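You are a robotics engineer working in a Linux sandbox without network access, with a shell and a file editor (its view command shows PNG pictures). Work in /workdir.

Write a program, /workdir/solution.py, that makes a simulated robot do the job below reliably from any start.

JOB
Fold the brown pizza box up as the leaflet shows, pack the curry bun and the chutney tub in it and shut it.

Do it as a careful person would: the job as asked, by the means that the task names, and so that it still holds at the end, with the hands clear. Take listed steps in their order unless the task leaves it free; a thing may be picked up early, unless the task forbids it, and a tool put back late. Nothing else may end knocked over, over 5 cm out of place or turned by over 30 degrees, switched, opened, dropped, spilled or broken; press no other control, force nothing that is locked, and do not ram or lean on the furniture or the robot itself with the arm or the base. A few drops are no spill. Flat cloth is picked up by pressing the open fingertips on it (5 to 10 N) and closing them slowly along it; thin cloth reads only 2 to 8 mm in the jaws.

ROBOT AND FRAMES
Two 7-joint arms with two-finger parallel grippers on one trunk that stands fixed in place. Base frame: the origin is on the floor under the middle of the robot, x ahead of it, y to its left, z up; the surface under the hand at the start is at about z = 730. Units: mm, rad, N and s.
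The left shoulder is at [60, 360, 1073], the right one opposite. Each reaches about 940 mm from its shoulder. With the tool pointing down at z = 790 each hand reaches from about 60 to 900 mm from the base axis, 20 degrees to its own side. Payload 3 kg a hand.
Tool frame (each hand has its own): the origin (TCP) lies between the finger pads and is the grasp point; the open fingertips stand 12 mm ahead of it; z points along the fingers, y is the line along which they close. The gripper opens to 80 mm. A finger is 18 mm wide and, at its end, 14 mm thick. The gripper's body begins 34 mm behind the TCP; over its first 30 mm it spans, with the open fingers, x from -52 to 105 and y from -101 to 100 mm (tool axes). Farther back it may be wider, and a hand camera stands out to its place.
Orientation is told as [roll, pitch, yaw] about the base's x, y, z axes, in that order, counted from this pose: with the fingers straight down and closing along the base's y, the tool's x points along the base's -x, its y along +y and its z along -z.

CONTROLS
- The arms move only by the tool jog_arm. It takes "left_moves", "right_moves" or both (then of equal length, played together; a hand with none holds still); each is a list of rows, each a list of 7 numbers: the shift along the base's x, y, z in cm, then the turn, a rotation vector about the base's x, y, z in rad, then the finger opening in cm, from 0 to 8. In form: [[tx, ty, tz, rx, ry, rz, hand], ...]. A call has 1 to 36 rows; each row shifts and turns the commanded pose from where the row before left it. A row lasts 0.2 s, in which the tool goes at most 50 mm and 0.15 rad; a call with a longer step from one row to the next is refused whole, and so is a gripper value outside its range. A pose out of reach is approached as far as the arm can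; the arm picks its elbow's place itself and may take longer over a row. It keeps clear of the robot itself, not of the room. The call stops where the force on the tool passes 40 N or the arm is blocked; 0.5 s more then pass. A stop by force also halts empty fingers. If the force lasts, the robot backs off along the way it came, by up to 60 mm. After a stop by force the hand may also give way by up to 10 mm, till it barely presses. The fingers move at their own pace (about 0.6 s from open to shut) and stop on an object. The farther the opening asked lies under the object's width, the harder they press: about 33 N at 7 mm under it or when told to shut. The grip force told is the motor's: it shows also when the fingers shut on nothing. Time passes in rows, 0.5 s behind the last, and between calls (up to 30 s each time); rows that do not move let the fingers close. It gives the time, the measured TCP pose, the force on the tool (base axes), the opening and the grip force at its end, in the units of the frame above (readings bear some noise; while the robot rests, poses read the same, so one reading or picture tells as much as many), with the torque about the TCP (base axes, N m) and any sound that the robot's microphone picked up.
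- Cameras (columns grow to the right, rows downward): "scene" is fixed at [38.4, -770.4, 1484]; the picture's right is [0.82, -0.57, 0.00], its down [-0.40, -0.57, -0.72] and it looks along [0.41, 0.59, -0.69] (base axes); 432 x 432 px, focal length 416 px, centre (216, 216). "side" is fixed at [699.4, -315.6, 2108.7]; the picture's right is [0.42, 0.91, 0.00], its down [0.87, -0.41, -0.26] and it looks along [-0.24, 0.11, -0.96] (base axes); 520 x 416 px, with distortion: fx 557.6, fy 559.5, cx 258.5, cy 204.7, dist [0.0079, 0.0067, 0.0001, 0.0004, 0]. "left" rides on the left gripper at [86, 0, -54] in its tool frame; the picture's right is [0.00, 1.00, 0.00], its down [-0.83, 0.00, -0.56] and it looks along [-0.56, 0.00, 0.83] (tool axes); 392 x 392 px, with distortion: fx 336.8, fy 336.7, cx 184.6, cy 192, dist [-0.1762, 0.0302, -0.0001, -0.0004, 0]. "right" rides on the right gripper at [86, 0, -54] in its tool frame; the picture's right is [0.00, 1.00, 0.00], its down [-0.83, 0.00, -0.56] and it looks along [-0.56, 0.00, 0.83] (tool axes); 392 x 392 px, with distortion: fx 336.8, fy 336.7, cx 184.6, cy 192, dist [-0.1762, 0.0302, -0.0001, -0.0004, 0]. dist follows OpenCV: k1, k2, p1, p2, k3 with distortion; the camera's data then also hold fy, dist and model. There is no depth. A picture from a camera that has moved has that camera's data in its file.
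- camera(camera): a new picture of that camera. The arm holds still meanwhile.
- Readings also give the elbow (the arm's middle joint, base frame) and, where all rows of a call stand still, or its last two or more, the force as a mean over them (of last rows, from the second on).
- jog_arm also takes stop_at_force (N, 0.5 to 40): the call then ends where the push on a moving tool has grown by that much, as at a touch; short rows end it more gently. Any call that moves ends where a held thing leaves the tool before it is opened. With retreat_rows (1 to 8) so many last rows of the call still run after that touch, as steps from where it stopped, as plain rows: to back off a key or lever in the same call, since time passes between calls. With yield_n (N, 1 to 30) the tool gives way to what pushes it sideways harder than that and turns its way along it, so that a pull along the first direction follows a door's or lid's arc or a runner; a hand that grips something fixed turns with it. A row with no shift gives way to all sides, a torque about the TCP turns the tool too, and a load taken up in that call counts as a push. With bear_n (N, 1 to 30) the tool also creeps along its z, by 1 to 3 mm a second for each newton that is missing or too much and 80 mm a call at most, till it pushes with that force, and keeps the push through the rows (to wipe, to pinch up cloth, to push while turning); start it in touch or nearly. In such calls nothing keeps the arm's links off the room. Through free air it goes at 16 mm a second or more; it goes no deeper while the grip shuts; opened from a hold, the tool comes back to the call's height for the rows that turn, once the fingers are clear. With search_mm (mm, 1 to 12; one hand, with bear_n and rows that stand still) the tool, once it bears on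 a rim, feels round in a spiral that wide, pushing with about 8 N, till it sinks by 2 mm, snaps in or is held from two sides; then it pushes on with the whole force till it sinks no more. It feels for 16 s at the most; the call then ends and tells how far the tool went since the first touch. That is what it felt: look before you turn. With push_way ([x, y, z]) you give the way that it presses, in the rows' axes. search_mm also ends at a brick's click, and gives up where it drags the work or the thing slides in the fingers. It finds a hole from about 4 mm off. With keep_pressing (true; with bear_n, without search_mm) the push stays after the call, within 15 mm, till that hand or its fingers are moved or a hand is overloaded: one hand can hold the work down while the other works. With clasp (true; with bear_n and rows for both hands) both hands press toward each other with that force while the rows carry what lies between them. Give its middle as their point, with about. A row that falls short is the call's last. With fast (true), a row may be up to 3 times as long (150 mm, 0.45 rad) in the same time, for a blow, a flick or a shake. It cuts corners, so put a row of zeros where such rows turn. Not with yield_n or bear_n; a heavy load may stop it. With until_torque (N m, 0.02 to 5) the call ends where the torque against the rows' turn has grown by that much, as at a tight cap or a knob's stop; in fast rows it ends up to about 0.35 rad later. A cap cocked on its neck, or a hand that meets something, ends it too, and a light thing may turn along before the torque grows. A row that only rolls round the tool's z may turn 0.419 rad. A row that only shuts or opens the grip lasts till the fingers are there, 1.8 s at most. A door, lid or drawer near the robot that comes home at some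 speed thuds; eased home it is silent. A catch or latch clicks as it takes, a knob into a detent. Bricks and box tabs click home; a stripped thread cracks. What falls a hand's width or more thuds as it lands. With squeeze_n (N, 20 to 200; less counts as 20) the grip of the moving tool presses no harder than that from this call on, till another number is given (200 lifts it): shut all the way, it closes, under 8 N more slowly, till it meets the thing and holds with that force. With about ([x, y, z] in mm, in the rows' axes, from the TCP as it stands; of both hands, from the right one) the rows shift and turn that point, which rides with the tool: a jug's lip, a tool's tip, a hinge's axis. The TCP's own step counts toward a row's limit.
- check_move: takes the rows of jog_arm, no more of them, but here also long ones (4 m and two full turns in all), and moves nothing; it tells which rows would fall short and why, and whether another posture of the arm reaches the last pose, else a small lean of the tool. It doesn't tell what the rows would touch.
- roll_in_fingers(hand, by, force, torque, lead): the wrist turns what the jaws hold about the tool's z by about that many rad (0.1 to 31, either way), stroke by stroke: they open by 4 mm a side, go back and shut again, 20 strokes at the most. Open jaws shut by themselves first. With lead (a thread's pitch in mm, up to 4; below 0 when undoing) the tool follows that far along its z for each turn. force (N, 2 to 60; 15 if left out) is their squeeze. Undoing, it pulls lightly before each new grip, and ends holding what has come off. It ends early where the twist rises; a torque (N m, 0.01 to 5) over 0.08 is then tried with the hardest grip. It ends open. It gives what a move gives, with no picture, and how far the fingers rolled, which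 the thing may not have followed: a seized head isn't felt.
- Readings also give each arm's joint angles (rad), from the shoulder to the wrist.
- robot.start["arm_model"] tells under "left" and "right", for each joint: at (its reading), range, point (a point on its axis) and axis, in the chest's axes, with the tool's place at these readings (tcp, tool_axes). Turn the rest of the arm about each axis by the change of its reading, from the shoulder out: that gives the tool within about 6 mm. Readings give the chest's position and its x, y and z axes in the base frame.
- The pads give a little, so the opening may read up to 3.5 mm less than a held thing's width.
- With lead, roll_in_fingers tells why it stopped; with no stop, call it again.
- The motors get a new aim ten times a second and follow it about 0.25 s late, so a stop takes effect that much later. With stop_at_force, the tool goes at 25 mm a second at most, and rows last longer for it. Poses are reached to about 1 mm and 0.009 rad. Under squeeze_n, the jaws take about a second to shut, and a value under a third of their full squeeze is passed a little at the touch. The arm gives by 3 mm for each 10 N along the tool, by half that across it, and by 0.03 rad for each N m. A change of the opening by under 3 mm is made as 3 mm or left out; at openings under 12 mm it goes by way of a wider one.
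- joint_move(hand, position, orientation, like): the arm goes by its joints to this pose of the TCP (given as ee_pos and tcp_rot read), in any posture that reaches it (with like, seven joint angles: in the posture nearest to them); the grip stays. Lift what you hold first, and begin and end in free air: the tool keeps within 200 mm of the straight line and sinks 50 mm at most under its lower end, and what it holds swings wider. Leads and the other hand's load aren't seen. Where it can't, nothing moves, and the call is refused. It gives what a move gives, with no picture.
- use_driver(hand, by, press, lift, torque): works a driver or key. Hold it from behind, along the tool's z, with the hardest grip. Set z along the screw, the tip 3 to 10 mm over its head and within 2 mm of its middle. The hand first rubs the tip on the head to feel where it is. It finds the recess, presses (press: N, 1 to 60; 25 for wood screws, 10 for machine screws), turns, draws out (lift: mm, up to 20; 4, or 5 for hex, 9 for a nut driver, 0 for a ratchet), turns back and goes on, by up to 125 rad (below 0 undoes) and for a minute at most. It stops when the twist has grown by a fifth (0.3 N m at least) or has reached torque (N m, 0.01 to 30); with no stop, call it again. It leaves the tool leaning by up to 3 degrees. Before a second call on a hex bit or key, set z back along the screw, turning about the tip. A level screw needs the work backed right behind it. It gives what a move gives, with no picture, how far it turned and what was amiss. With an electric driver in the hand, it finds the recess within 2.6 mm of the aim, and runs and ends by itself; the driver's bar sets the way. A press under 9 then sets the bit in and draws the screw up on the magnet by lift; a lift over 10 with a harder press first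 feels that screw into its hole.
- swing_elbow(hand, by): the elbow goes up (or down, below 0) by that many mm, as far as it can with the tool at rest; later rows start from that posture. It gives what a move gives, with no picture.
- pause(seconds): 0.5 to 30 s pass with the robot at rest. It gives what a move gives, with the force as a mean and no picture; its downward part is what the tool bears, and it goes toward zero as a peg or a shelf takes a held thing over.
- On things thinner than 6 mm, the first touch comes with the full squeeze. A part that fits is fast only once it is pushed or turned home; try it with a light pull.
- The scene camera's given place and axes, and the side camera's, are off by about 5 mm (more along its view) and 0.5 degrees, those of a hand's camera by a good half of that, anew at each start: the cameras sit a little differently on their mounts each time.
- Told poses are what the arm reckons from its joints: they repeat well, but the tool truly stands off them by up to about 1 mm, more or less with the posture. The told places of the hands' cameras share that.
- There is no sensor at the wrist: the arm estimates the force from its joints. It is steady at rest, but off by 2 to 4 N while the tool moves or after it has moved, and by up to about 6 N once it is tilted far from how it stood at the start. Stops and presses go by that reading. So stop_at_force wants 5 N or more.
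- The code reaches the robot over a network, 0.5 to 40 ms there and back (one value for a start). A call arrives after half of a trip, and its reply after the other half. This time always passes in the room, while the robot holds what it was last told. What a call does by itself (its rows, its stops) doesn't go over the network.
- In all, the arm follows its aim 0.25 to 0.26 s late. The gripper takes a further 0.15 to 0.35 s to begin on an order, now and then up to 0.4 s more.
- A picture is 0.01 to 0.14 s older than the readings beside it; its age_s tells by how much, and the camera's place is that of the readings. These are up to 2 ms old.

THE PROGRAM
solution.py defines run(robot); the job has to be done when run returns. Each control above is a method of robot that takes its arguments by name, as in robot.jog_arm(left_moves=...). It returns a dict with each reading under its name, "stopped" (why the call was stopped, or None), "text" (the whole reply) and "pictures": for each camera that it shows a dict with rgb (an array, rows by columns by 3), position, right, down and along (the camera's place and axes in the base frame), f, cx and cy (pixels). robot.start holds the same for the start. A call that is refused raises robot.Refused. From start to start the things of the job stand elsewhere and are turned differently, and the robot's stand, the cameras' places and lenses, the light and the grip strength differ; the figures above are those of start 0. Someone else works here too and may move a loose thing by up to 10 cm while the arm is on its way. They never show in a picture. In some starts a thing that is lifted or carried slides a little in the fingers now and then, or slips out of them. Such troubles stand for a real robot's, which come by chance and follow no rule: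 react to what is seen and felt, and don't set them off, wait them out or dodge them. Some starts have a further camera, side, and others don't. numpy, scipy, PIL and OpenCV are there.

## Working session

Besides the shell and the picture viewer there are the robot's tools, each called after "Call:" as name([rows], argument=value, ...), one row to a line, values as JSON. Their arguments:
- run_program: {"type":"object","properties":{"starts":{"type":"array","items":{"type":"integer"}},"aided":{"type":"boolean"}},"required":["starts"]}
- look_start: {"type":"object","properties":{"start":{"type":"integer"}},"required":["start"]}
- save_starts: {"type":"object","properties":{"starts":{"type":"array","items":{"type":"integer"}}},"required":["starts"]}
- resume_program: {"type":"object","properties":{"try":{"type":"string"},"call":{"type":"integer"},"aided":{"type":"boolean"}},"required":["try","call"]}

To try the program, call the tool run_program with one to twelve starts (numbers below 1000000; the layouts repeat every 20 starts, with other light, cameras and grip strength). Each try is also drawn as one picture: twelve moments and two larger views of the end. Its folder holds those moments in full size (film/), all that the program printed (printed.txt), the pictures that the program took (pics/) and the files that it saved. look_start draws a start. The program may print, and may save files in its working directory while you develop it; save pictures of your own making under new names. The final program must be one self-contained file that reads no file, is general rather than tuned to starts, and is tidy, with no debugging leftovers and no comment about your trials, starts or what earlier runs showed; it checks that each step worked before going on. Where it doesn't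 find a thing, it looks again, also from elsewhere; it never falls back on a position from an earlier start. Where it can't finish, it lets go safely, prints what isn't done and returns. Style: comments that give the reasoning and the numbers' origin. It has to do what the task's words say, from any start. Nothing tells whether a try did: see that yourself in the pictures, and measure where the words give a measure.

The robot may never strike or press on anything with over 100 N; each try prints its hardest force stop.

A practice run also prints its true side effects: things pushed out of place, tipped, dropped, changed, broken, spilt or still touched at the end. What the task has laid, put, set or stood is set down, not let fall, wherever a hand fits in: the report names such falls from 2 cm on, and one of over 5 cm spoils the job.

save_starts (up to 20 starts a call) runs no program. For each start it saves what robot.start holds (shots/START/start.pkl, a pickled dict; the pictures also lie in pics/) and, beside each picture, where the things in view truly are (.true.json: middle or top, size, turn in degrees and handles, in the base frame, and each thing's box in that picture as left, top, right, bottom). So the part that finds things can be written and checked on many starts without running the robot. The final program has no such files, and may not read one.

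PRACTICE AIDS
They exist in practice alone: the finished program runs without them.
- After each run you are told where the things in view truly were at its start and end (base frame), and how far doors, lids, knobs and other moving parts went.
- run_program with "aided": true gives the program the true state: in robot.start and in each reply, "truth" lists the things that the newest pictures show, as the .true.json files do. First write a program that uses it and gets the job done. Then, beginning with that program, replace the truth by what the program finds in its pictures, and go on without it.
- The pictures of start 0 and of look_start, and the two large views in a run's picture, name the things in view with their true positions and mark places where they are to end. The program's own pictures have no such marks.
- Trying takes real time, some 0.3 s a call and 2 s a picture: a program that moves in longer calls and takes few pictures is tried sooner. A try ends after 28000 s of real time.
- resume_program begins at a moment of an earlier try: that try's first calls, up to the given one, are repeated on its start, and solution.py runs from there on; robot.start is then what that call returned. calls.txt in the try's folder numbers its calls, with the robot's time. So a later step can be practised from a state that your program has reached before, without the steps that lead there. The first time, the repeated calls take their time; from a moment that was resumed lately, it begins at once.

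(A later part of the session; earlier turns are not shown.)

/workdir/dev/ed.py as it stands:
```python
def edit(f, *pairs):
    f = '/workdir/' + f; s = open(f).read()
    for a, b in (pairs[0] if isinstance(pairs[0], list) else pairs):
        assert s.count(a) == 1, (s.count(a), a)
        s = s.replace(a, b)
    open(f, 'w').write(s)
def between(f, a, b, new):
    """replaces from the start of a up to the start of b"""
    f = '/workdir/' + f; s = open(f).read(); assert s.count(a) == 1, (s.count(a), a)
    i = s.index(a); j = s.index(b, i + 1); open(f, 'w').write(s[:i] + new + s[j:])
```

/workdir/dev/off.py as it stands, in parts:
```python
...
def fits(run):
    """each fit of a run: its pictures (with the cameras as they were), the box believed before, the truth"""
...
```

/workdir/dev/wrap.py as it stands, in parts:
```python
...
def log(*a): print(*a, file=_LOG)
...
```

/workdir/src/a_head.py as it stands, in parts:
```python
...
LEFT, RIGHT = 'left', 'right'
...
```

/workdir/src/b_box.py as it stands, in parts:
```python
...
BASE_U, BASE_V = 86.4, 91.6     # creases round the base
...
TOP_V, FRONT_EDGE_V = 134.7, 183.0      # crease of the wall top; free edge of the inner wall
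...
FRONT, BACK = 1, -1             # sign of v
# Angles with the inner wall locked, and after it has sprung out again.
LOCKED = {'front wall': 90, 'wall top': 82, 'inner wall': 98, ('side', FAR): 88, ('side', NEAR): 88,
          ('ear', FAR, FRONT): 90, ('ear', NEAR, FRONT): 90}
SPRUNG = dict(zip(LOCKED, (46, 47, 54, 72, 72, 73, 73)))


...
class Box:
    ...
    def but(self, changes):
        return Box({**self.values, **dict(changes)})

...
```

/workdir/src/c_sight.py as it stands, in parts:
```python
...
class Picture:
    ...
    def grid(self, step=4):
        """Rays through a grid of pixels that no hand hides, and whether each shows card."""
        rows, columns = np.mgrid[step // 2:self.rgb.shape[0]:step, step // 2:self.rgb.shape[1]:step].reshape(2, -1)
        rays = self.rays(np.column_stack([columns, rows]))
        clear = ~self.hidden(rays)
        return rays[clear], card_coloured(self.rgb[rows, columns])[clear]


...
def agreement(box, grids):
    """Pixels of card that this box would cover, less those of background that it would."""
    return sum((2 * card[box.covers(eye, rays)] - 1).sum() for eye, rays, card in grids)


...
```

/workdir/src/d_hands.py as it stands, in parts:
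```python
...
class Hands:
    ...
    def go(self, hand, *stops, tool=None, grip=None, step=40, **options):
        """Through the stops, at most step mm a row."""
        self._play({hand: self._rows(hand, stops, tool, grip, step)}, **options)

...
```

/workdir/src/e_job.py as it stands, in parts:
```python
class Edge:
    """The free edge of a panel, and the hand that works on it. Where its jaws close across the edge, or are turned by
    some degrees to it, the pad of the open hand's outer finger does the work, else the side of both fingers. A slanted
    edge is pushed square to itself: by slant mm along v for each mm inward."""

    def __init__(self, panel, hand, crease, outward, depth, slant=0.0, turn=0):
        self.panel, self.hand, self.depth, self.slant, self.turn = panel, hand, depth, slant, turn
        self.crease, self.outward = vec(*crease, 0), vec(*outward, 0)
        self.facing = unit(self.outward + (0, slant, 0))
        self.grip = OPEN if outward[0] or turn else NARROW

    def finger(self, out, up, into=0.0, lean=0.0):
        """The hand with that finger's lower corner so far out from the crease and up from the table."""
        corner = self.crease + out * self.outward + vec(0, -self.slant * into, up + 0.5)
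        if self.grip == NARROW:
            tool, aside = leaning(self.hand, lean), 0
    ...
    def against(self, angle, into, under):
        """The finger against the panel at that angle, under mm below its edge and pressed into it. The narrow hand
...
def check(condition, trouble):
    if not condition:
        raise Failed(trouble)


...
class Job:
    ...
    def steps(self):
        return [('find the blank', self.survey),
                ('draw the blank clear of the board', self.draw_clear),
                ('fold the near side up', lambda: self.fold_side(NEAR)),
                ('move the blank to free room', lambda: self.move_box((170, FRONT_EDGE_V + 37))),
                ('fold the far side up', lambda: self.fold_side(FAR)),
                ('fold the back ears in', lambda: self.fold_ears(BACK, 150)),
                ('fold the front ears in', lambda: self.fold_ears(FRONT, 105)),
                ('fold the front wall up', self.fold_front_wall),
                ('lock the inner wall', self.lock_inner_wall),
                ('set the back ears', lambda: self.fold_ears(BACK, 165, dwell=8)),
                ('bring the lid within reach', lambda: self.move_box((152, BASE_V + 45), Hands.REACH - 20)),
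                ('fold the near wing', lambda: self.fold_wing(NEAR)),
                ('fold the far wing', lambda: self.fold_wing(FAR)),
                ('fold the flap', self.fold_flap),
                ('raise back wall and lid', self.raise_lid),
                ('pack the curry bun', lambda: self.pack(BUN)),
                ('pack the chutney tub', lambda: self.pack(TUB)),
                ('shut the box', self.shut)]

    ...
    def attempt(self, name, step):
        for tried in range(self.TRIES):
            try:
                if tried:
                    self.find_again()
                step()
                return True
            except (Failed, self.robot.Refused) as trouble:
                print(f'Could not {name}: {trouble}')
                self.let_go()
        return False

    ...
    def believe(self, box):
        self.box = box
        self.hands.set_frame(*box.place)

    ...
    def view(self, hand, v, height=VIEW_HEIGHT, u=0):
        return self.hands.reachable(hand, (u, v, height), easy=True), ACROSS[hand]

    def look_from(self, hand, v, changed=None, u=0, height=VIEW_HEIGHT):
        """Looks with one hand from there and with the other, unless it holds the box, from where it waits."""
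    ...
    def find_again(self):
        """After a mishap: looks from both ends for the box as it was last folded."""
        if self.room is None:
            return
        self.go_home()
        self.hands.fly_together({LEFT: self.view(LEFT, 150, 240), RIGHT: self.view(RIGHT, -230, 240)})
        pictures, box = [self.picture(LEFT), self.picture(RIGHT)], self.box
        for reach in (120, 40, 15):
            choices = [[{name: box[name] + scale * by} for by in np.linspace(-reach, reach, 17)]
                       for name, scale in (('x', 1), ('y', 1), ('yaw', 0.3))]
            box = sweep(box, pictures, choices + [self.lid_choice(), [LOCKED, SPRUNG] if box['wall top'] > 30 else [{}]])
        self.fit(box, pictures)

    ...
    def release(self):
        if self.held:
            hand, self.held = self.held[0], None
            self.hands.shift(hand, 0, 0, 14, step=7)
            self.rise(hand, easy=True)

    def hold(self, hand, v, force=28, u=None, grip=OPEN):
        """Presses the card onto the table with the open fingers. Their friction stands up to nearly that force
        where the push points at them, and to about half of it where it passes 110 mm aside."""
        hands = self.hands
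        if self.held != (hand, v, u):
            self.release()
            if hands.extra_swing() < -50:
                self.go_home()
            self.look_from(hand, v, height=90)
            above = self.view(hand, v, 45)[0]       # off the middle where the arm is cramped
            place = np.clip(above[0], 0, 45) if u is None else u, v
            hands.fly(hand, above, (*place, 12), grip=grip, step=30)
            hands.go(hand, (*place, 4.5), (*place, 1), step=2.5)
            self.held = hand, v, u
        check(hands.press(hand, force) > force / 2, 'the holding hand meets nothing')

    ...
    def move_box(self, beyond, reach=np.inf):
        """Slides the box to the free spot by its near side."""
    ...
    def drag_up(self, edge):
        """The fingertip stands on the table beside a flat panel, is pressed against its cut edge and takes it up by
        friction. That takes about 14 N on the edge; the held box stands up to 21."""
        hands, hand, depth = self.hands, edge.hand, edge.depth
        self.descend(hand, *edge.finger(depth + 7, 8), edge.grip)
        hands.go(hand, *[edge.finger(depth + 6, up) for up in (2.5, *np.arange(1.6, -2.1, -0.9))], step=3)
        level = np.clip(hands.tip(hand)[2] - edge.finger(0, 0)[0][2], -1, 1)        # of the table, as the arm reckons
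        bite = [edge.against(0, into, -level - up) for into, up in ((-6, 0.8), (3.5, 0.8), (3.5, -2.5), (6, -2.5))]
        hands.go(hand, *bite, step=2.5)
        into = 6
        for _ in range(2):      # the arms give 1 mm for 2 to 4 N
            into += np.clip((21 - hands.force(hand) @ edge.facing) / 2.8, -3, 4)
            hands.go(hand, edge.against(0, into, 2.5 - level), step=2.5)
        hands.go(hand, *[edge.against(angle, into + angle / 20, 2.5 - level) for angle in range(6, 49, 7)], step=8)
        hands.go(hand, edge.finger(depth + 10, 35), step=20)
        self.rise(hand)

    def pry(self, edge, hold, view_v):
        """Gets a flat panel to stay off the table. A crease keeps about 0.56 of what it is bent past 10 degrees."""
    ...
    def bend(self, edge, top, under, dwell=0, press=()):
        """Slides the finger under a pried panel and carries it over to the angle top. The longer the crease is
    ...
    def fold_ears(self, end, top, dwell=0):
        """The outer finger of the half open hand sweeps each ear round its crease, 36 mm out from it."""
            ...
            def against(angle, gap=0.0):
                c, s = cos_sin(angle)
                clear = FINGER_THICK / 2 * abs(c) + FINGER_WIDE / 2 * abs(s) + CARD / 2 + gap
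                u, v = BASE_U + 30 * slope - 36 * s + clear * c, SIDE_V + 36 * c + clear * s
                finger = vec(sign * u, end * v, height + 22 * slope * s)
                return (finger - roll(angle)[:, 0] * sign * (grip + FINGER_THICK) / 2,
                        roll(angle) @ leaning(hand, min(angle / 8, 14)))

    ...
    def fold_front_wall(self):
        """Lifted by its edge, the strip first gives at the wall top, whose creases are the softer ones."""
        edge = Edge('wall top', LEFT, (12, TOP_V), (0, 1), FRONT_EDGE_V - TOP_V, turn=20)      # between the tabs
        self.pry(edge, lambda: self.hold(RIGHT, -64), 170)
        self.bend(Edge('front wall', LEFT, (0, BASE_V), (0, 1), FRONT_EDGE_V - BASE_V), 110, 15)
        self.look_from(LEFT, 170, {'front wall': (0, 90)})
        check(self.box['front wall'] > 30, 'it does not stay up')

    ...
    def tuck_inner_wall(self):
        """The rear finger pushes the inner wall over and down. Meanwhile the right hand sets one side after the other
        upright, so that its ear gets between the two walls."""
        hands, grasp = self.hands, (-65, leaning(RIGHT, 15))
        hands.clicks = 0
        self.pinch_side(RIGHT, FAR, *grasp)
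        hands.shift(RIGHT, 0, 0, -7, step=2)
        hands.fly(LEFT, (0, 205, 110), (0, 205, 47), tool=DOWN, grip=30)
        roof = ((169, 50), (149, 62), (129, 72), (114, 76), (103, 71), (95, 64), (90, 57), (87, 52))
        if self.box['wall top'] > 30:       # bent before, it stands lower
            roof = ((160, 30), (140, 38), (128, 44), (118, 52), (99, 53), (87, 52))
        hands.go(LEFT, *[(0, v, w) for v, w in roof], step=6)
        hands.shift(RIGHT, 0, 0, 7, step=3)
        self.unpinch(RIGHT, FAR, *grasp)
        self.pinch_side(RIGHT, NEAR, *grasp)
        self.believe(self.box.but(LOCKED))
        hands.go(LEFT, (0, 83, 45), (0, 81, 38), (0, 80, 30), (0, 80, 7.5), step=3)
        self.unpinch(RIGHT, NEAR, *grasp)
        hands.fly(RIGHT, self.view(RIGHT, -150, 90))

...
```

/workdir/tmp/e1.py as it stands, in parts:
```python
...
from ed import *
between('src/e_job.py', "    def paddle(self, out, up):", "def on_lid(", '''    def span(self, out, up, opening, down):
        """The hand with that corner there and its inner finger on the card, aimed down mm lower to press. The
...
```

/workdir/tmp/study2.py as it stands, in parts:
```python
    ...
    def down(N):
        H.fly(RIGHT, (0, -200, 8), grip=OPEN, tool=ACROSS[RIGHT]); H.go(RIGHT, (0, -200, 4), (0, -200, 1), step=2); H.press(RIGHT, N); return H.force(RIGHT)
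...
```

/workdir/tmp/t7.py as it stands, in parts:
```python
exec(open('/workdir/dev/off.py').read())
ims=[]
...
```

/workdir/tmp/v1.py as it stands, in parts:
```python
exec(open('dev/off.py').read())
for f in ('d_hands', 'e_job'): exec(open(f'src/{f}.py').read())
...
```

```bash
cd /workdir; for s in 64 54 46 56; do echo "--- $s"; ./lg 095_start$s . 210 | sed -n '/== lock the/,$p' | sed -E 's/ R\([-0-9. ]+\) F\([-0-9 ]+\)//' | grep -E "tuck|seat|!!|fit|STOP" | head -7; done; grep -h -B1 "== lock" runs/09[245]*/log.txt | grep fit | sed -E 's/.*fw/fw/' | tr '\n' ';'
```

```text
--- 64
[146] tuck_inner_wall g2.7/42.1N
[147] tuck_inner_wall L(0.5 204.0 47.3) F(2 2 1) g2.7/42.5N
[148] tuck_inner_wall L(0.2 87.1 51.4) F(2 1 -1) g2.7/42.7N
[149] tuck_inner_wall g2.7/42.8N
[155] tuck_inner_wall L(0.6 80.6 6.6) F(1 0 0)
[158] tuck_inner_wall
[159] seat_tabs L(0.5 85.4 7.1) F(2 1 1) fw=18 box<434 -217 732 1/0>
--- 54
[148] tuck_inner_wall g2.7/35.0N
[149] tuck_inner_wall L(-0.1 205.4 46.8) F(-0 1 2) g2.7/34.8N
[150] tuck_inner_wall L(1.5 82.4 60.6) F(1 -2 17) g30.3/2.2N g2.7/35.1N Rs=68 Lfe=89 Rfe=104 fw=87 wt=16 iw=63
[151] tuck_inner_wall L(1.6 82.5 59.8) F(1 -2 15) g30.3/2.8N g2.7/34.9N
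[157] tuck_inner_wall L(1.8 76.2 50.8) F(-1 3 9) Lfe=92 fw=91 box<437 -251 732 2/0> STOP stopped in row 10 (left hand): the force on the tool passed its limit at 42 N (the readings are from after the
!! lock the inner wall Failed('stopped in row 10 (left hand): the force on the tool passed its limit at 42 N (the readings are from after the stop); the commanded pose is now the measured one')
    fit 0.71 0.5s err(-2.2 1.5 0.4) Ls 60/66 Lfe 73/66 wt 48/5 iw 55/46
--- 46
[168] tuck_inner_wall g2.8/25.5N
[169] tuck_inner_wall L(-0.5 204.9 47.0) F(1 0 1) g2.8/25.5N
[170] tuck_inner_wall L(0.8 86.8 56.6) F(-2 6 10) g2.8/25.1N Rs=68 Lfe=90 Rfe=115 fw=91 wt=35 iw=39
[171] tuck_inner_wall L(1.0 86.3 56.2) F(-2 5 10) g2.8/24.7N
[177] tuck_inner_wall L(0.5 77.3 9.6) F(-0 -3 4) g30.0/1.2N Ls=90 fw=88 wt=97 iw=58
[180] tuck_inner_wall
[181] seat_tabs L(1.6 84.4 9.0) F(-1 1 3) g16.8/16.0N wt=76 iw=92
--- 56
[148] tuck_inner_wall g2.5/35.9N
[149] tuck_inner_wall L(-0.2 204.2 47.7) F(0 -0 -0) g2.5/35.7N
[150] tuck_inner_wall L(0.7 90.1 55.4) F(-5 13 12) g2.5/36.4N Rs=70 Lfe=113 Rfe=118 fw=92 wt=36 iw=40
[151] tuck_inner_wall L(1.3 88.1 54.8) F(-2 8 9) g2.5/35.8N Lfe=111
[157] tuck_inner_wall L(1.2 78.8 9.3) F(2 -3 3) Ls=90 wt=97 iw=58
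[160] tuck_inner_wall
[161] seat_tabs L(1.2 84.8 7.0) F(1 1 0) g9.0/39.1N wt=72 iw=108 box<441 -189 733 1/0>
fw 50/43 wt 0/14;fw 51/45 wt 0/14;fw 49/44 wt 0/13;fw 49/46 wt 0/13;fw 50/44 wt 0/13;fw 49/45 wt 0/13;fw 50/46 wt 0/12;fw 49/45 wt 0/12;fw 51/44 wt 0/13;fw 50/45 wt 0/11;fw 49/43 wt 0/12;fw 40/43 wt 15/3 iw 0/19;fw 45/43 iw 0/16;fw 44/44 wt 10/3 iw 0/17;fw 42/44 wt 12/3 iw 0/18;fw 42/43 wt 12/3 iw 0/18;fw 41/43 wt 14/2 iw 0/18;fw 40/43 wt 14/4 iw 0/18;fw 40/42 wt 14/3 iw 0/18;fw 42/43 iw 0/13;fw 40/44 wt 15/2 iw 0/20;fw 54/44 wt 15/4 iw 0/18;fw 44/44 wt 12/2 iw 0/18;fw 43/43 wt 11/4 iw 0/16;fw 42/44 wt 12/4 iw 0/16;fw 44/43 iw 0/13;fw 41/43 wt 13/3 iw 0/18;fw 40/43 wt 15/2 iw 0/20;fw 42/43 wt 14/3 iw 0/19;fw 40/44 wt 15/3 iw 0/18;fw 40/43 wt 16/5 iw 0/17;fw 41/43 wt 13/1 iw 0/19;
```

```bash
cd /workdir; sed -n '/def fold_front_wall/,/def lock_inner/p' tmp/src_bak6/e_job.py; for s in 21 22 27; do echo "--- $s"; ./lg 092_start$s . 210 | sed -n '/== fold the front wall/,/== set the/p' | sed -E 's/ R\([-0-9. ]+\) F\([-0-9 ]+\)//' | grep -E "(wt|iw|fw)[ =]" | head -12; done; echo; grep -h -E "tuck_inner_wall L\([-0-9.]+ [89][0-9.]+ [56]" runs/09[245]*/log.txt | grep fw= | sed -E 's/ R\(.*N / /; s/.*tuck_inner_wall//' | cut -c1-100
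```

```text
    def fold_front_wall(self):
        """Front wall, wall top and inner wall go up as one."""
        depth = FRONT_EDGE_V - BASE_V
        self.pry(Edge('front wall', LEFT, (12, BASE_V), (0, 1), depth, turn=20), lambda: self.hold(RIGHT, -64), 170)
        self.bend(Edge('front wall', LEFT, (0, BASE_V), (0, 1), depth), 110, 15)
        self.look_from(LEFT, 170, {'front wall': (0, 90)})
        check(self.box['front wall'] > 30, 'it does not stay up')

    def lock_inner_wall(self):
--- 21
    fit 0.97 0.3s err(-1.0 2.0 0.4) Rbe 88/76 fw -0/1
    fit 0.93 0.3s err(-0.2 1.4 0.5) Rbe 88/76 fw -0/0
[148] drag_up L(-28.4 138.9 65.9) F(1 -1 -1) wt=3
    fit 0.89 0.3s err(-1.4 1.6 0.3) Rbe 88/76 fw 1/1
    fit 0.82 0.4s err(-1.2 1.6 0.3) Rbe 88/76 fw 1/1
    fit 0.95 0.3s err(-1.5 2.4 0.2) Rbe 88/76 fw 1/1
    fit 0.89 0.3s err(-1.0 1.7 0.2) Rbe 88/76 fw 1/1
[206] drag_up L(-29.1 140.1 65.3) F(-1 3 0) fw=27 wt=33 iw=12
[207] drag_up L(-29.4 187.5 37.0) F(0 -2 -1) fw=7 wt=12 iw=0
    fit 0.97 0.3s err(-0.4 1.8 0.5) Rfe 43/49 Rbe 86/76 fw 12/7 wt 0/12
[212] bend L(0.0 75.9 72.7) F(1 1 0) Ls=61 Rs=60 Lfe=106 Rfe=106 fw=95 wt=25 iw=7
[213] bend L(-0.3 178.7 121.8) F(1 -1 -1) Lfe=61 Rfe=60 fw=43 wt=14 iw=1
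--- 22
[154] drag_up L(-28.4 140.5 66.3) F(1 -1 1) wt=2 box<440 -117 731 1/0>
    fit 0.92 0.3s err(0.0 -1.7 -0.4) fw 0/0
    fit 0.94 0.3s err(1.0 -1.6 -0.1) fw 2/1
[174] drag_up L(-28.4 141.7 65.6) F(1 3 -2) fw=27 wt=32 iw=13
[175] drag_up L(-28.9 187.6 37.3) F(-0 -1 -0) fw=7 wt=12 iw=2
    fit 0.87 0.4s err(1.4 -1.7 -0.1) fw 13/7 wt 0/12
[180] bend L(0.7 76.1 72.8) F(2 2 2) Ls=62 Rs=60 Lfe=109 Rfe=109 fw=97 wt=23 iw=8
[181] bend L(0.5 178.8 121.8) F(-1 -0 1) Lfe=62 Rfe=61 fw=45 wt=14 iw=3
    fit 0.75 0.5s err(0.6 0.2 0.0) Lfe 52/62 Rfe 53/61 fw 51/45 wt 0/14
[188] pinch_side g2.7/33.0N Ls=90 Lfe=85 Rfe=54 fw=36
[191] tuck_inner_wall L(0.9 87.7 54.9) F(1 6 7) g2.7/32.9N Rs=71 Lfe=90 Rfe=124 fw=91 wt=61 iw=13
[195] descend wt=64 box<441 -119 731 1/0>
--- 27
    fit 0.96 0.3s err(0.4 -2.3 0.1) Lbe 83/74 Rbe 86/74 fw 0/1
[134] drag_up L(-28.8 143.2 66.0) F(1 4 -2) g79.7/0.9N fw=28 wt=31 iw=14
[135] drag_up L(-28.7 187.8 37.2) F(2 -1 -1) fw=8 wt=11 iw=2
    fit 0.95 0.3s err(-0.6 -4.2 0.1) Lbe 83/74 Rbe 86/74 fw 13/8 wt 0/11
[140] bend L(0.8 76.6 72.6) F(1 2 0) Ls=63 Rs=63 Lfe=111 Rfe=111 fw=98 wt=22 iw=9
[141] bend L(0.8 179.8 121.9) F(1 -0 -2) Lfe=63 Rfe=64 fw=46 wt=13 iw=3
    fit 0.74 0.4s err(0.3 -4.5 0.1) Lfe 55/63 Rfe 55/64 Lbe 83/74 Rbe 86/74 fw 49/46 wt 0/13
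[147] pinch_side Ls=68 Rfe=61 fw=42
[148] pinch_side g2.5/42.3N Ls=89 Lfe=84 Rfe=57 fw=36
[151] tuck_inner_wall L(0.8 89.0 53.6) F(-2 9 8) g2.5/41.5N Rs=77 Lfe=98 Rfe=122 fw=91 wt=65 iw=14
[157] pinch_side g2.5/41.4N Rs=90 Rfe=90 wt=70
[158] tuck_inner_wall L(0.7 78.8 9.2) F(1 -4 4) wt=98 iw=53 box<440 -75 731 2/0>

 L(-0.1 88.0 54.3) F(-3 7 8) Rs=72 Lfe=90 Rfe=123 fw=91 wt=63 iw=12
 L(0.9 87.7 54.9) F(1 6 7) Rs=71 Lfe=90 Rfe=124 fw=91 wt=61 iw=13
 L(1.0 88.4 53.6) F(1 8 7) Rs=76 Lfe=90 Rfe=122 fw=91 wt=65 iw=12
 L(0.8 89.0 53.6) F(-2 9 8) Rs=77 Lfe=98 Rfe=122 fw=91 wt=65 iw=14
 L(0.1 87.1 55.7) F(-0 4 9) Rs=72 Lfe=90 Rfe=120 fw=91 wt=60 iw=12
 L(0.9 88.7 54.6) F(-2 4 8) Rs=75 Lfe=90 Rfe=121 fw=91 wt=64 iw=12
 L(0.2 89.2 54.5) F(-0 8 6) Rs=74 Lfe=90 Rfe=123 fw=91 wt=64 iw=12
 L(0.1 86.5 54.6) F(-2 4 6) Rs=75 Lfe=90 Rfe=122 fw=91 wt=66 iw=9
 L(0.9 87.2 54.5) F(-3 3 5) Rs=76 Lfe=90 Rfe=122 fw=91 wt=68 iw=9
 L(0.0 88.1 54.5) F(-2 7 6) Rs=74 Lfe=90 Rfe=122 fw=91 wt=64 iw=12
 L(0.5 87.3 54.4) F(-2 6 8) Rs=75 Lfe=90 Rfe=120 fw=91 wt=64 iw=12
 L(0.4 88.2 54.8) F(1 9 7) Rs=72 Lfe=90 Rfe=123 fw=91 wt=62 iw=12
 L(0.7 87.7 54.6) F(2 4 7) Rs=74 Lfe=90 Rfe=120 fw=91 wt=63 iw=12
 L(0.7 90.6 55.7) F(-4 12 12) Rs=69 Lfe=114 Rfe=117 fw=92 wt=34 iw=41
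 L(0.7 87.5 55.2) F(-2 10 11) Rs=72 Lfe=102 Rfe=116 fw=91 wt=40 iw=37
 L(0.3 88.9 54.5) F(-2 11 12) Rs=73 Lfe=113 Rfe=116 fw=92 wt=40 iw=38
 L(-0.1 89.5 54.9) F(-4 12 11) Rs=72 Lfe=115 Rfe=117 fw=92 wt=38 iw=40 box<441 -74 731 3/0>
 L(0.3 89.1 55.1) F(-1 10 11) Rs=74 Lfe=99 Rfe=111 fw=91 wt=37 iw=40
 L(0.9 89.2 55.2) F(-4 8 13) Rs=71 Lfe=116 Rfe=117 fw=92 wt=36 iw=41
 L(1.2 90.2 54.4) F(0 11 10) Rs=73 Lfe=112 Rfe=116 fw=92 wt=38 iw=41 box<443 -75 731 1/0>
 L(0.4 89.8 54.6) F(0 11 8) Rs=72 Lfe=107 Rfe=115 fw=92 wt=38 iw=40
 L(1.3 88.8 54.3) F(-3 10 10) Rs=75 Lfe=93 Rfe=116 fw=91 wt=48 iw=30 box<445 -192 731 2/0>
 L(0.0 90.2 55.6) F(-3 14 11) Rs=72 Lfe=116 Rfe=115 fw=92 wt=34 iw=44
 L(-1.2 87.8 53.0) F(-2 6 5) Rs=76 Lfe=109 Rfe=121 fw=92 wt=53 iw=28 box<389 -1 731 3/0>
 L(-0.3 90.4 55.5) F(-2 11 10) Rs=70 Lfe=112 Rfe=116 fw=92 wt=36 iw=40
 L(0.6 88.6 55.7) F(-4 12 13) Rs=70 Lfe=111 Rfe=115 fw=92 wt=35 iw=41
 L(0.8 86.8 56.6) F(-2 6 10) Rs=68 Lfe=90 Rfe=115 fw=91 wt=35 iw=39
 L(1.0 87.9 54.4) F(-1 7 3) Rs=74 Lfe=90 Rfe=117 fw=91 wt=44 iw=36
 L(0.7 88.1 55.6) F(-6 11 14) Rs=71 Lfe=106 Rfe=116 fw=92 wt=38 iw=38
 L(1.5 82.4 60.6) F(1 -2 17) g30.3/2.2N Rs=68 Lfe=89 Rfe=104 fw=87 wt=16 iw=63
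 L(0.7 90.1 55.4) F(-5 13 12) Rs=70 Lfe=113 Rfe=118 fw=92 wt=36 iw=40
 L(1.5 89.8 56.1) F(-0 13 12) Rs=70 Lfe=114 Rfe=116 fw=92 wt=34 iw=42
 L(-0.6 89.3 55.5) F(-4 12 12) Rs=69 Lfe=115 Rfe=119 fw=92 wt=37 iw=40
 L(-0.1 86.7 51.4) F(-2 1 2) Lfe=71 fw=10 wt=3 iw=28
 L(-1.1 88.9 55.3) F(-1 10 11) Rs=70 Lfe=113 Rfe=117 fw=92 wt=34 iw=43
```

```bash
cd /workdir; for r in 089 092 094 095; do echo -n "$r: "; for d in runs/${r}_*; do echo -n "$(sed -n '/== fold the front wall/,/== lock/p' $d/log.txt | grep -c ' rise ') "; done; echo; done; for n in "near side" "far side" "near wing" "far wing" "the flap"; do echo -n "$n: "; for d in runs/09[45]_*; do echo -n "$(awk -v n="$n" '/^==/{on=index($0,n)} on' $d/log.txt | grep -c 'descend') "; done; echo; done;  ./lg 092_start21 . 210 | sed -n '/== fold the front wall/,/== lock/p' | sed -E 's/ R\([-0-9. ]+\) F\([-0-9 ]+\)//' | grep drag_up | awk '{printf "%s %s %s %s %s | ", $4,$5,$6,$7,$8} NR%6==0{print ""}'
```

```text
089: 2 1 2 5 2 3 2 0 
092: 7 3 0 5 2 6 6 5 4 10 9 4 
094: 2 0 0 2 2 2 2 2 2 2 2 2 
095: 2 2 2 2 2 2 2 0 2 2 2 2 
near side: 4 3 3 2 2 2 2 3 3 4 2 2 3 3 3 3 2 2 2 2 2 4 3 2 
far side: 2 3 2 3 2 3 2 3 2 2 2 2 2 2 2 2 2 2 2 2 2 2 2 4 
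near wing: 3 0 0 2 2 2 2 2 3 3 2 2 2 2 2 3 0 2 2 0 0 2 0 2 
far wing: 3 0 0 2 2 2 2 2 2 2 3 2 4 2 2 2 0 2 2 0 0 3 0 3 
the flap: 2 0 0 2 2 2 2 2 2 2 2 2 2 2 2 2 0 2 2 0 0 2 0 2 
184.0 2.2) F(-1 -1 5) | 174.8 2.1) F(-2 7 7) | 174.1 1.9) F(-2 16 9) | 173.6 1.9) F(-3 19 10) | 139.0 64.6) F(1 -1 -2) | 187.7 37.2) F(-0 -0 -1) | 
184.1 2.4) F(-2 1 5) | 174.6 2.1) F(-1 7 5) | 173.9 1.9) F(-2 16 7) | 173.7 1.9) F(-1 19 7) | 139.0 65.8) F(-0 -1 -1) | 187.6 37.3) F(2 -2 1) | 
183.9 2.2) F(-0 -0 4) | 175.2 2.1) F(-2 9 6) | 174.3 1.8) F(-3 17 7) | 173.9 1.8) F(-2 19 7) | 138.9 65.9) F(1 -1 -1) | 187.3 37.9) F(0 -1 -1) | 
184.4 2.0) F(0 2 6) | 174.8 1.9) F(-3 8 6) | 174.2 2.3) F(-2 15 7) | 173.5 2.2) F(-2 20 8) | 139.3 65.1) F(1 -1 -1) | 187.8 38.0) F(2 -2 -1) | 
183.6 2.3) F(0 1 4) | 174.9 2.3) F(-2 9 6) | 174.1 2.0) F(-1 16 7) | 173.8 2.0) F(-3 20 8) | 139.2 65.2) F(2 -1 -1) | 187.9 37.3) F(-0 -1 -0) | 
184.0 2.0) F(-1 1 5) | 174.3 2.2) F(-3 7 5) | 173.4 1.9) F(-3 15 6) | 173.1 2.0) F(-4 18 7) | 139.1 65.5) F(1 -1 -0) | 187.7 37.6) F(-0 -0 0) | 
183.4 2.5) F(0 1 4) | 174.9 2.3) F(-2 10 6) | 174.1 2.3) F(-2 17 7) | 173.8 2.3) F(-2 21 8) | 140.1 65.3) F(-1 3 0) | 187.5 37.0) F(0 -2 -1) | 
```

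```bash
cd /workdir; for s in 64 75 54 46 56 67; do echo "--- $s"; ./lg 095_start$s . 250 | sed -n '/== lock the/,$p' | sed -E 's/ F\([-0-9 ]+\)//' | sed -n 2,9p | grep -E "=" ; done; echo; for d in runs/09[245]*; do sed -n '/== lock the/,$p' $d/log.txt | grep -m1 -E "pinch_side.* g2" | sed -E 's/.*N //' | tr '\n' ';'; done
```

```text
--- 64
[145] pinch_side R(86.8 -65.8 8.5) g2.7/42.7N Ls=88 Lfe=72 Rfe=53 fw=13 box<434 -214 732 1/0>
--- 75
[168] pinch_side R(86.1 -66.0 9.2) Ls=66 Rfe=57 Lbe=72 fw=39
[169] pinch_side R(85.3 -65.7 9.7) g2.7/38.9N Ls=88 Lfe=78 Rfe=54 fw=19 box<388 -163 732 2/0>
[172] tuck_inner_wall L(-0.1 86.7 51.4) R(86.0 -64.9 8.7) F(-0 -1 18) g2.7/39.3N Lfe=71 fw=10 wt=3 iw=28
--- 54
[147] pinch_side R(86.9 -65.6 8.8) g2.6/35.4N Ls=89 Lfe=80 Rfe=52 fw=22
[150] tuck_inner_wall L(1.5 82.4 60.6) g30.3/2.2N R(87.8 -65.4 8.4) F(-5 -2 18) g2.7/35.1N Rs=68 Lfe=89 Rfe=104 fw=87 wt=16 iw=63
--- 46
[167] pinch_side R(86.6 -65.2 9.0) g2.8/25.3N Ls=89 Lfe=83 Rfe=52 fw=30 box<485 -193 731 2/0>
[170] tuck_inner_wall L(0.8 86.8 56.6) R(87.1 -65.1 8.8) F(-4 0 17) g2.8/25.1N Rs=68 Lfe=90 Rfe=115 fw=91 wt=35 iw=39
--- 56
[146] pinch_side R(85.7 -66.1 8.7) Ls=65 Rfe=58 Lbe=70 fw=40
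[147] pinch_side R(85.8 -65.7 9.4) g2.5/36.2N Ls=89 Lfe=84 Rfe=54 fw=32
[150] tuck_inner_wall L(0.7 90.1 55.4) R(87.0 -66.2 9.1) F(1 -3 16) g2.5/36.4N Rs=70 Lfe=113 Rfe=118 fw=92 wt=36 iw=40
--- 67
[167] pinch_side R(85.9 -64.9 9.5) Ls=67 Rfe=57 fw=40
[168] pinch_side R(85.5 -65.1 9.8) g2.7/29.7N Ls=89 Lfe=83 fw=30
[170] tuck_inner_wall L(-0.0 205.1 47.4) R(86.0 -64.7 9.6) F(-1 0 22) g2.7/30.1N fw=32
[171] tuck_inner_wall L(-0.6 89.3 55.5) R(86.6 -64.7 9.5) F(1 -2 22) g2.7/30.5N Rs=69 Lfe=115 Rfe=119 fw=92 wt=37 iw=40

Ls=89 Lfe=83 Rfe=53 fw=30 box<439 -33 732 2/0>;Ls=90 Lfe=85 Rfe=54 fw=36;Ls=89 Lfe=84 Rfe=54 fw=35 box<437 -187 732 1/0>;Ls=89 Lfe=84 Rfe=57 fw=36;Ls=89 Lfe=83 Rfe=54 fw=31;Ls=90 Lfe=85 Rfe=55 Lbe=73 fw=35;Ls=90 Lfe=85 Rfe=56 fw=37;Ls=90 Lfe=85 Rfe=55 Lbe=72 fw=37;Ls=89 Lfe=84 Rfe=54 fw=34 box<445 -202 731 1/0>;Ls=90 Lfe=85 Rfe=54 fw=35 box<440 -200 731 1/0>;Ls=89 Lfe=82 Rfe=53 fw=26 box<388 9 732 1/0>;Ls=88 Lfe=82 Rfe=54 Lbe=71 fw=28 box<441 -157 732 1/0>;Ls=89 Lfe=84 Rfe=53 fw=31;Ls=89 Lfe=82 Rfe=53 fw=27 box<436 -191 732 1/0>;Ls=89 Lfe=83 Rfe=54 Lbe=72 fw=30;Ls=89 Lfe=83 Rfe=52 fw=29;Ls=89 Lfe=83 Rfe=53 fw=30;Ls=89 Lfe=83 Rfe=53 Lbe=72 fw=31;Ls=89 Lfe=84 Rfe=52 fw=30;Ls=89 Lfe=83 Rfe=52 fw=29;Ls=89 Lfe=84 Rfe=54 Lbe=73 fw=32;Ls=89 Lfe=84 Rfe=55 fw=33 box<436 -39 732 0/0>;Ls=90 Lfe=85 Rfe=54 fw=34;Ls=89 Lfe=83 Rfe=52 fw=30 box<485 -193 731 2/0>;Ls=89 Lfe=84 Rfe=54 fw=30;Ls=89 Lfe=80 Rfe=52 fw=22;Ls=89 Lfe=84 Rfe=54 fw=32;Ls=89 Lfe=83 Rfe=53 fw=29;Ls=88 Lfe=72 Rfe=53 fw=13 box<434 -214 732 1/0>;Ls=89 Lfe=83 fw=30;Ls=88 Lfe=78 Rfe=54 fw=19 box<388 -163 732 2/0>;Ls=89 Lfe=84 Rfe=54 fw=32 box<378 -23 731 4/0>;
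```

```bash
cd /workdir; ./lg 095_start63 . 250 | sed -n '/== fold the back ears/,$p' | sed -E 's/ F\([-0-9 ]+\)//g' | grep -E "fold_ears|==|fit" | head -14; ./lg 095_start75 . 200 | sed -n '/== fold the back ears/,/== fold the front/p' | sed -E 's/ F\([-0-9 ]+\)//g' | grep -E "fold_ears|==|fit"; ./lg 095_start41 . 250 | sed -n '/== fold the far wing/,/== fold the flap/p' | sed -E 's/ F\([-0-9 ]+\)//g' | head -24
```

```text
== fold the back ears in t=163 elbows [array([ 226.,  321., 1351.]), array([ 285., -475., 1280.])]
    fit 0.99 0.3s err(0.3 -1.8 -0.1)
[99] fold_ears L(1.0 112.0 2.9) R(-0.0 -170.8 25.0)
[100] fold_ears L(1.0 112.0 2.9) R(88.6 -124.4 17.0)
[101] fold_ears L(1.1 111.7 2.9) R(36.8 -63.3 25.8) Lbe=148
[102] fold_ears L(1.1 111.6 2.9) R(55.6 -170.7 26.0) Ls=65 Lbe=75
[103] fold_ears L(1.2 111.6 2.9) R(-69.5 -169.7 18.1) SHORT row 7 (row 7: the arm would meet the robot's body; short by 19.0 mm and 0.052 rad)
    fit 0.94 0.3s err(-0.5 -1.4 -0.1) Lbe 0/75
    fit 0.93 0.3s err(0.2 -2.1 -0.1) Lbe 0/75
[124] fold_ears L(0.3 111.3 3.2) R(-0.3 -169.9 25.0) ELBOW -634
[125] fold_ears L(0.4 111.3 3.2) R(91.1 -124.9 17.2)
[126] fold_ears L(0.4 111.2 3.2) R(38.6 -63.0 26.3) Lbe=149
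[127] fold_ears L(0.4 111.2 3.2) R(58.4 -170.7 27.1) Lbe=77
[128] fold_ears L(0.5 111.1 3.2) R(-79.6 -170.9 17.3) SHORT row 8 (row 8: the arm would meet the robot's body; short by 9.0 mm and 0.017 rad)
== fold the back ears in t=174 elbows [array([ 254.,  332., 1334.]), array([ 277., -509., 1267.])]
    fit 0.99 0.3s err(0.6 -0.6 0.4)
[106] fold_ears L(0.7 111.8 3.3) R(0.2 -169.0 24.6)
[107] fold_ears L(0.7 111.7 3.3) R(88.3 -124.8 17.0)
[108] fold_ears L(0.5 111.4 3.3) R(35.7 -64.0 25.1) Lbe=149
[109] fold_ears L(0.5 111.3 3.3) R(55.0 -170.6 25.9) Ls=64 Lbe=75
[110] fold_ears L(0.6 111.3 3.3) R(-88.0 -125.4 17.2)
[111] fold_ears L(0.7 111.0 3.3) R(-36.7 -64.1 25.3) Rbe=148
[112] fold_ears L(0.7 111.0 3.3) R(-55.8 -171.6 25.4) Rs=66 Rbe=75
[113] fold_ears L(0.7 111.0 3.4) R(-0.7 -170.9 75.3)
    fit 0.94 0.8s err(1.0 0.2 0.5) Lbe 78/75 Rbe 92/75
== fold the front ears in t=209 elbows [array([ 314.,  273., 1259.]), array([  71., -522., 1356.])]
== fold the far wing t=436 elbows [array([  62.,  147., 1321.]), array([ 225., -588., 1239.])]
[235] release R(6.9 -270.8 8.2)
[236] rise R(6.9 -271.3 74.3)
[237] look_from L(0.4 170.4 169.1) R(0.1 -271.2 90.4)
    fit 0.87 0.4s err(-0.9 -1.3 0.1) Rbe 104/97
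[240] hold R(-9.6 -272.1 11.9)
[241] hold R(-8.4 -272.0 3.1)
[242] press R(-8.4 -272.0 2.8)
[243] descend L(79.2 -160.6 11.3) R(-8.3 -271.9 2.8) leaf<746 -171 863 -91/0>
[244] drag_up L(78.3 -161.0 2.2) R(-8.3 -271.9 2.8)
[245] drag_up L(72.0 -161.4 2.4) R(-8.2 -271.9 2.8)
[246] drag_up L(71.8 -161.7 2.3) R(-8.3 -271.9 2.8)
[247] drag_up L(70.7 -161.6 2.0) R(-8.9 -272.0 2.8) box<440 -44 732 0/0>
[248] drag_up L(54.8 -167.8 20.1) R(-9.7 -271.8 2.8) Lw=9 box<437 -44 732 1/0>
[249] drag_up L(81.5 -160.7 37.2) R(-9.6 -271.8 2.8)
[250] rise L(81.5 -161.0 74.9) R(-9.6 -271.8 2.8)
[251] look_from L(0.5 -100.3 170.1) R(-9.5 -271.8 2.8)
    fit 0.75 0.4s err(-1.2 -4.7 0.0) Rbe 103/97 Lw 3/9
[253] descend L(79.5 -160.8 10.8) R(-8.3 -268.2 2.8)
[254] drag_up L(78.7 -161.3 2.0) R(-8.2 -268.2 2.8)
[255] drag_up L(73.3 -160.9 2.0) R(-8.2 -268.1 2.8)
[256] drag_up L(72.8 -161.0 2.0) R(-8.3 -268.1 2.7)
[257] drag_up L(72.8 -161.2 2.0) R(-8.3 -268.1 2.7)
[258] drag_up L(62.6 -161.9 21.1) R(-8.6 -268.2 2.7) Lw=50
```

```bash
cd /workdir; ./lg 095_start41 . 300 | sed -n '/== fold the far wing/,/== fold the flap/p' | sed -E 's/ F\([-0-9 ]+\)//g' | sed -n 25,38p; ./lg 095_start98 . 300 | sed -n '/== fold the far side/,/== fold the back/p' | grep -B3 STOP | cut -c1-150; cat tmp/study7.py | head -40
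```

```text
[259] drag_up L(82.5 -160.6 37.0) R(-8.6 -268.2 2.8) Lw=21
[260] rise L(82.2 -161.0 74.9) R(-8.5 -268.1 2.8)
[261] look_from L(0.0 -100.0 169.3) R(-8.5 -268.1 2.8)
    fit 0.83 0.3s err(-1.4 -4.3 0.1) Lw 13/21
[263] descend L(83.4 -173.5 34.1) R(-7.4 -268.5 2.8) SHORT row 7 (row 7: the arm would meet the other arm; short by 5.0 mm and 0.0 rad)
!! fold the far wing Failed('left hand out of reach, approached as far as the arm can: row 7 (row 7: the arm would meet the other arm; short by 5.0 mm and 0.0 rad)')
[264] open_up R(-6.6 -268.5 3.3)
[265] open_up R(-6.1 -269.4 3.2)
[266] lift L(84.7 -174.5 42.2) R(-6.1 -269.4 3.2) SHORT row 1 (row 1: the arm would meet the other arm; short by 15.0 mm and 0.0 rad)
[267] lift L(84.5 -173.8 47.8) R(-7.0 -269.4 9.5) SHORT row 1 (row 1: the arm would meet the other arm; short by 12.0 mm and 0.0 rad)
[268] lift L(84.4 -73.7 120.4) R(-7.4 -269.6 120.9)
[269] go_home L(521.2 -120.1 200.0) R(433.6 -318.1 200.2)
[270] go_home L(494.1 -30.8 199.6) R(455.5 -343.8 199.1)
[271] go_home L(470.8 61.1 200.1) R(480.2 -369.1 200.6)
[76] drag_up L(88.9 53.7 3.3) F(11 -1 3) R(-0.5 -52.6 3.2) F(-4 -5 28)
[77] drag_up L(87.1 55.1 3.2) F(15 -1 3) R(-1.2 -52.4 3.2) F(-7 -5 28) box<387 -23 731 1/0>
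[78] drag_up L(85.7 55.7 3.2) F(15 2 3) R(-2.3 -52.2 3.0) F(-7 -5 28)
[79] drag_up L(78.4 54.0 15.8) F(0 -1 0) box<385 -23 731 1/0> STOP stopped in row 5 (right hand): the force on the tool passed its limit at 40 N (the 
--
[99] drag_up L(89.0 53.4 2.3) F(11 -1 4) R(-0.1 -52.6 3.1) F(-1 -4 27)
[100] drag_up L(87.1 54.4 2.1) F(15 0 5) R(-1.2 -52.3 3.1) F(-4 -5 26) box<383 -23 731 2/0>
[101] drag_up L(85.4 55.0 2.2) F(16 2 4) R(-2.2 -52.2 2.9) F(-8 -7 27)
[102] drag_up L(71.3 53.4 29.1) F(-0 -1 2) Ls=12 STOP stopped in row 7 (right hand): the force on the tool passed its limit at 40 N (the readings are 

def _setup(self):
    self.robot.truth.update({t['name']: t for t in self.robot.start['truth']})
    self.believe(Box(zip(Box.PLACE, self.true_box().place))); self.go_home()
    self.hands.fly_together({LEFT: self.view(LEFT, 170), RIGHT: self.view(RIGHT, -300)}); self.picture(LEFT)
def _look(self, hands, changed=None):
    T = self.true_box(); self.believe(T.but({k: 0.0 for k in PANELS if abs(T[k]) < 2.5}))
DevJob.look = _look
def _trial(self, name, edge, angles):
    hands, hand, depth = self.hands, edge.hand, edge.depth
    log('@@', name)
    self.hold(RIGHT, -64); self.look(())
    self.descend(hand, *edge.finger(depth + 7, 8), edge.grip)
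    hands.go(hand, *[edge.finger(depth + 6, up) for up in (2.5, *np.arange(1.6, -2.1, -0.9))], step=3)
    level = np.clip(hands.tip(hand)[2] - edge.finger(0, 0)[0][2], -1, 1)
    bite = [edge.against(0, into, -level - up) for into, up in ((-6, 0.8), (3.5, 0.8), (3.5, -2.5), (6, -2.5))]
    hands.go(hand, *bite, step=2.5)
    into = 6
    for _ in range(2):
        into += np.clip((21 - hands.force(hand) @ edge.facing) / 2.8, -3, 4)
        hands.go(hand, edge.against(0, into, 2.5 - level), step=2.5)
    out = []; off = edge.crease - edge.finger(0, -0.5)[0]
    def note():
        T = self.true_box(); c = hands.tip(hand) + off; f = hands.force(hand)
        R, t = T.frames()['inner wall']; e = hands.axes.T @ (R @ vec(0, FRONT_EDGE_V, 0) + t - hands.origin)
        out.append('(v%.1f w%.1f N%.0f Z%.0f %.0f/%.0f/%.0f e%.1f,%.1f)' % (c[1], c[2], f[1], f[2], T['front wall'], T['wall top'], T['inner wall'], e[1], e[2]))
    note()
    for angle in angles:
        hands.go(hand, edge.against(angle, into + angle / 20, 2.5 - level), step=8); note()
    log('@@   ', 'into %.1f' % into, ' '.join(out))
    hands.go(hand, edge.finger(depth + 8, 16), step=20)
def _soft(self, name, edge, angles):
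    try: _trial(self, name, edge, angles)
    except (Failed, self.robot.Refused) as e: log('!!', e); self.let_go(); self.go_home(); self.look(())
def _probe(self):
    H = self.hands; self.let_go()
    for y, w, roll, lean in ((-281, 60, 7, 0), (-281, 60, 15, 0), (-281, 60, 0, 0), (-178, 60, 0, 15), (-178, 60, 10, 15), (-300, 60, 10, 15), (-56, 115, 0, 15), (-56, 60, 10, 15)):
        self.go_home(); H.set_frame(0, 0, 0); H.fly(LEFT, (470, 200, 200)); tool = turn_y(roll) @ leaning(RIGHT, lean)
        H.fly(RIGHT, (430, y, w), tool=tool)
        try: H.fly(RIGHT, (230, y, w), step=10)
```

```bash
cd /workdir; cat > tmp/e2.py <<'E'
import sys; sys.path.insert(0,'/workdir/dev')
from ed import *
edit('src/b_box.py', [('''# Angles with the inner wall locked, and after it has sprung out again.
''','''# Angles with the inner wall locked; after it has sprung out again; never bent over; with the front wall pushed down.
'''),
('''SPRUNG = dict(zip(LOCKED, (46, 47, 54, 72, 72, 73, 73)))
''','''UNLOCKED = [dict(zip(LOCKED, angles)) for angles in (
    (46, 47, 54, 72, 72, 73, 73), (46, 14, 0, 68, 68, 65, 65), (18, 14, 0, 68, 68, 55, 55))]
''')])
edit('src/e_job.py', [
('''    edge is pushed square to itself: by slant mm along v for each mm inward."""

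    def __init__(self, panel, hand, crease, outward, depth, slant=0.0, turn=0):
        self.panel, self.hand, self.depth, self.slant, self.turn = panel, hand, depth, slant, turn
''','''    edge is pushed square to itself: by slant mm along v for each mm inward. whole is the same edge swinging about a
    crease farther in."""

    def __init__(self, panel, hand, crease, outward, depth, slant=0.0, turn=0, whole=None):
        self.panel, self.hand, self.depth, self.slant, self.turn = panel, hand, depth, slant, turn
        self.whole = whole or self
'''),
('''        hands.go(hand, *[edge.against(angle, into + angle / 20, 2.5 - level) for angle in range(6, 49, 7)], step=8)
''','''        hands.go(hand, *[(edge if angle <= 20 else edge.whole).against(angle, into + angle / 20, 2.5 - level)
                         for angle in range(6, 49, 7)], step=8)
'''),
('''                ('fold the back ears in', lambda''','''                ('give the right arm room', lambda: self.move_box((152, FRONT_EDGE_V + 37))),
                ('fold the back ears in', lambda'''),
('self.fold_ears(FRONT, 105)','self.fold_ears(FRONT, 125)'),
('''[LOCKED, SPRUNG] if box['wall top'] > 30 else [{}]])''','''walls])'''),
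('''        for reach in (120, 40, 15):
''','''        walls = [LOCKED, *UNLOCKED] if box['inner wall'] else [{}]
        for reach in (120, 40, 15):
'''),
('''        if self.box['wall top'] > 30:       # bent before, it stands lower''','''        if self.box['inner wall']:      # bent over before, it stands lower'''),
('''        self.release()
        if self.box['front wall'] < 75:
''','''        if self.box['front wall'] < 30 and not self.box['inner wall']:
            self.fold_front_wall()
        self.release()
        if self.box['front wall'] < 75:
'''),
])
between('src/e_job.py','    def fold_front_wall(self):','    def lock_inner_wall','''    def fold_front_wall(self):
        """Lifted by its edge, between the tabs, the strip first gives at the wall top. From there it is taken up as a
        whole, or the inner wall's crease would go soft and later take all the bend. A wall that stays low is pushed
        flat by the ears."""
        depth = FRONT_EDGE_V - BASE_V
        whole = Edge('front wall', LEFT, (12, BASE_V), (0, 1), depth, turn=20)
        edge = Edge('wall top', LEFT, (12, TOP_V), (0, 1), FRONT_EDGE_V - TOP_V, turn=20, whole=whole)
        self.pry(edge, lambda: self.hold(RIGHT, -64), 170)
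        self.bend(Edge('front wall', LEFT, (0, BASE_V), (0, 1), depth), 110, 15, dwell=10)
        self.believe(self.box.but({'wall top': 14}))
        self.look_from(LEFT, 170, {'front wall': (0, 90)})
        check(self.box['front wall'] > 35, 'it does not stay up')

''')
E
python3 tmp/e2.py
cat > tmp/v5.py <<'E'
exec(open('dev/off.py').read())
for run in ('095_start64','095_start75','095_start46','095_start54','094_start55','094_start78','095_start41'):
    L=open(f'runs/{run}/log.txt').read().split('\n')
    ns=[int(l[1:l.index(']')]) for l in L if 'find_again' in l and ' L(' in l]
    for f in fits(run):
        if f['n']-2 in ns and f['box']['inner wall']:
            b=f['box']; g=[(p.view()[0],*p.grid()) for p in f['P']]; T=f['true']
            print(run,f['n'],[int(T[k]) for k in LOCKED],[int(agreement(b.but(c),g)) for c in [LOCKED,*UNLOCKED]])
E
python3 tmp/v5.py
```

```text
095_start64 186 [14, 2, 18, 61, 60, 51, 51] [6348, 6891, 7012, 7470]
095_start64 230 [14, 2, 18, 61, 60, 50, 49] [6418, 6993, 7131, 7830]
095_start64 274 [14, 2, 18, 61, 60, 48, 48] [6397, 6983, 7129, 7824]
095_start75 212 [18, 3, 28, 61, 61, 53, 52] [6116, 6658, 6880, 7129]
095_start75 255 [16, 3, 30, 61, 61, 52, 50] [6074, 6606, 6801, 7001]
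095_start75 298 [16, 3, 30, 61, 61, 51, 50] [6151, 6693, 6847, 6935]
095_start46 194 [50, 50, 43, 61, 60, 73, 74] [6128, 6621, 6395, 5866]
095_start54 173 [46, 4, 45, 59, 62, 66, 69] [6118, 6662, 6740, 6135]
095_start54 220 [7, 11, 147, 59, 62, 79, 68] [5246, 5583, 5388, 5538]
095_start54 267 [7, 16, 144, 59, 62, 79, 69] [6053, 6507, 6383, 6441]
094_start55 219 [89, 80, 98, 60, 62, 89, 89] [5600, 5143, 4788, 4300]
094_start55 454 [89, 80, 98, 88, 88, 89, 89] [3276, 3024, 2930, 2433]
094_start55 474 [89, 80, 98, 88, 88, 89, 89] [3279, 2935, 2840, 2337]
094_start78 180 [49, 46, 34, 61, 63, 69, 71] [6006, 6528, 6329, 5818]
094_start78 373 [89, 79, 99, 88, 88, 89, 89] [4309, 3837, 3489, 2998]
095_start41 277 [89, 80, 98, 88, 88, 89, 89] [5000, 4550, 4188, 3699]
```

```bash
cd /workdir; ./mk
```

```text
(no output)
```

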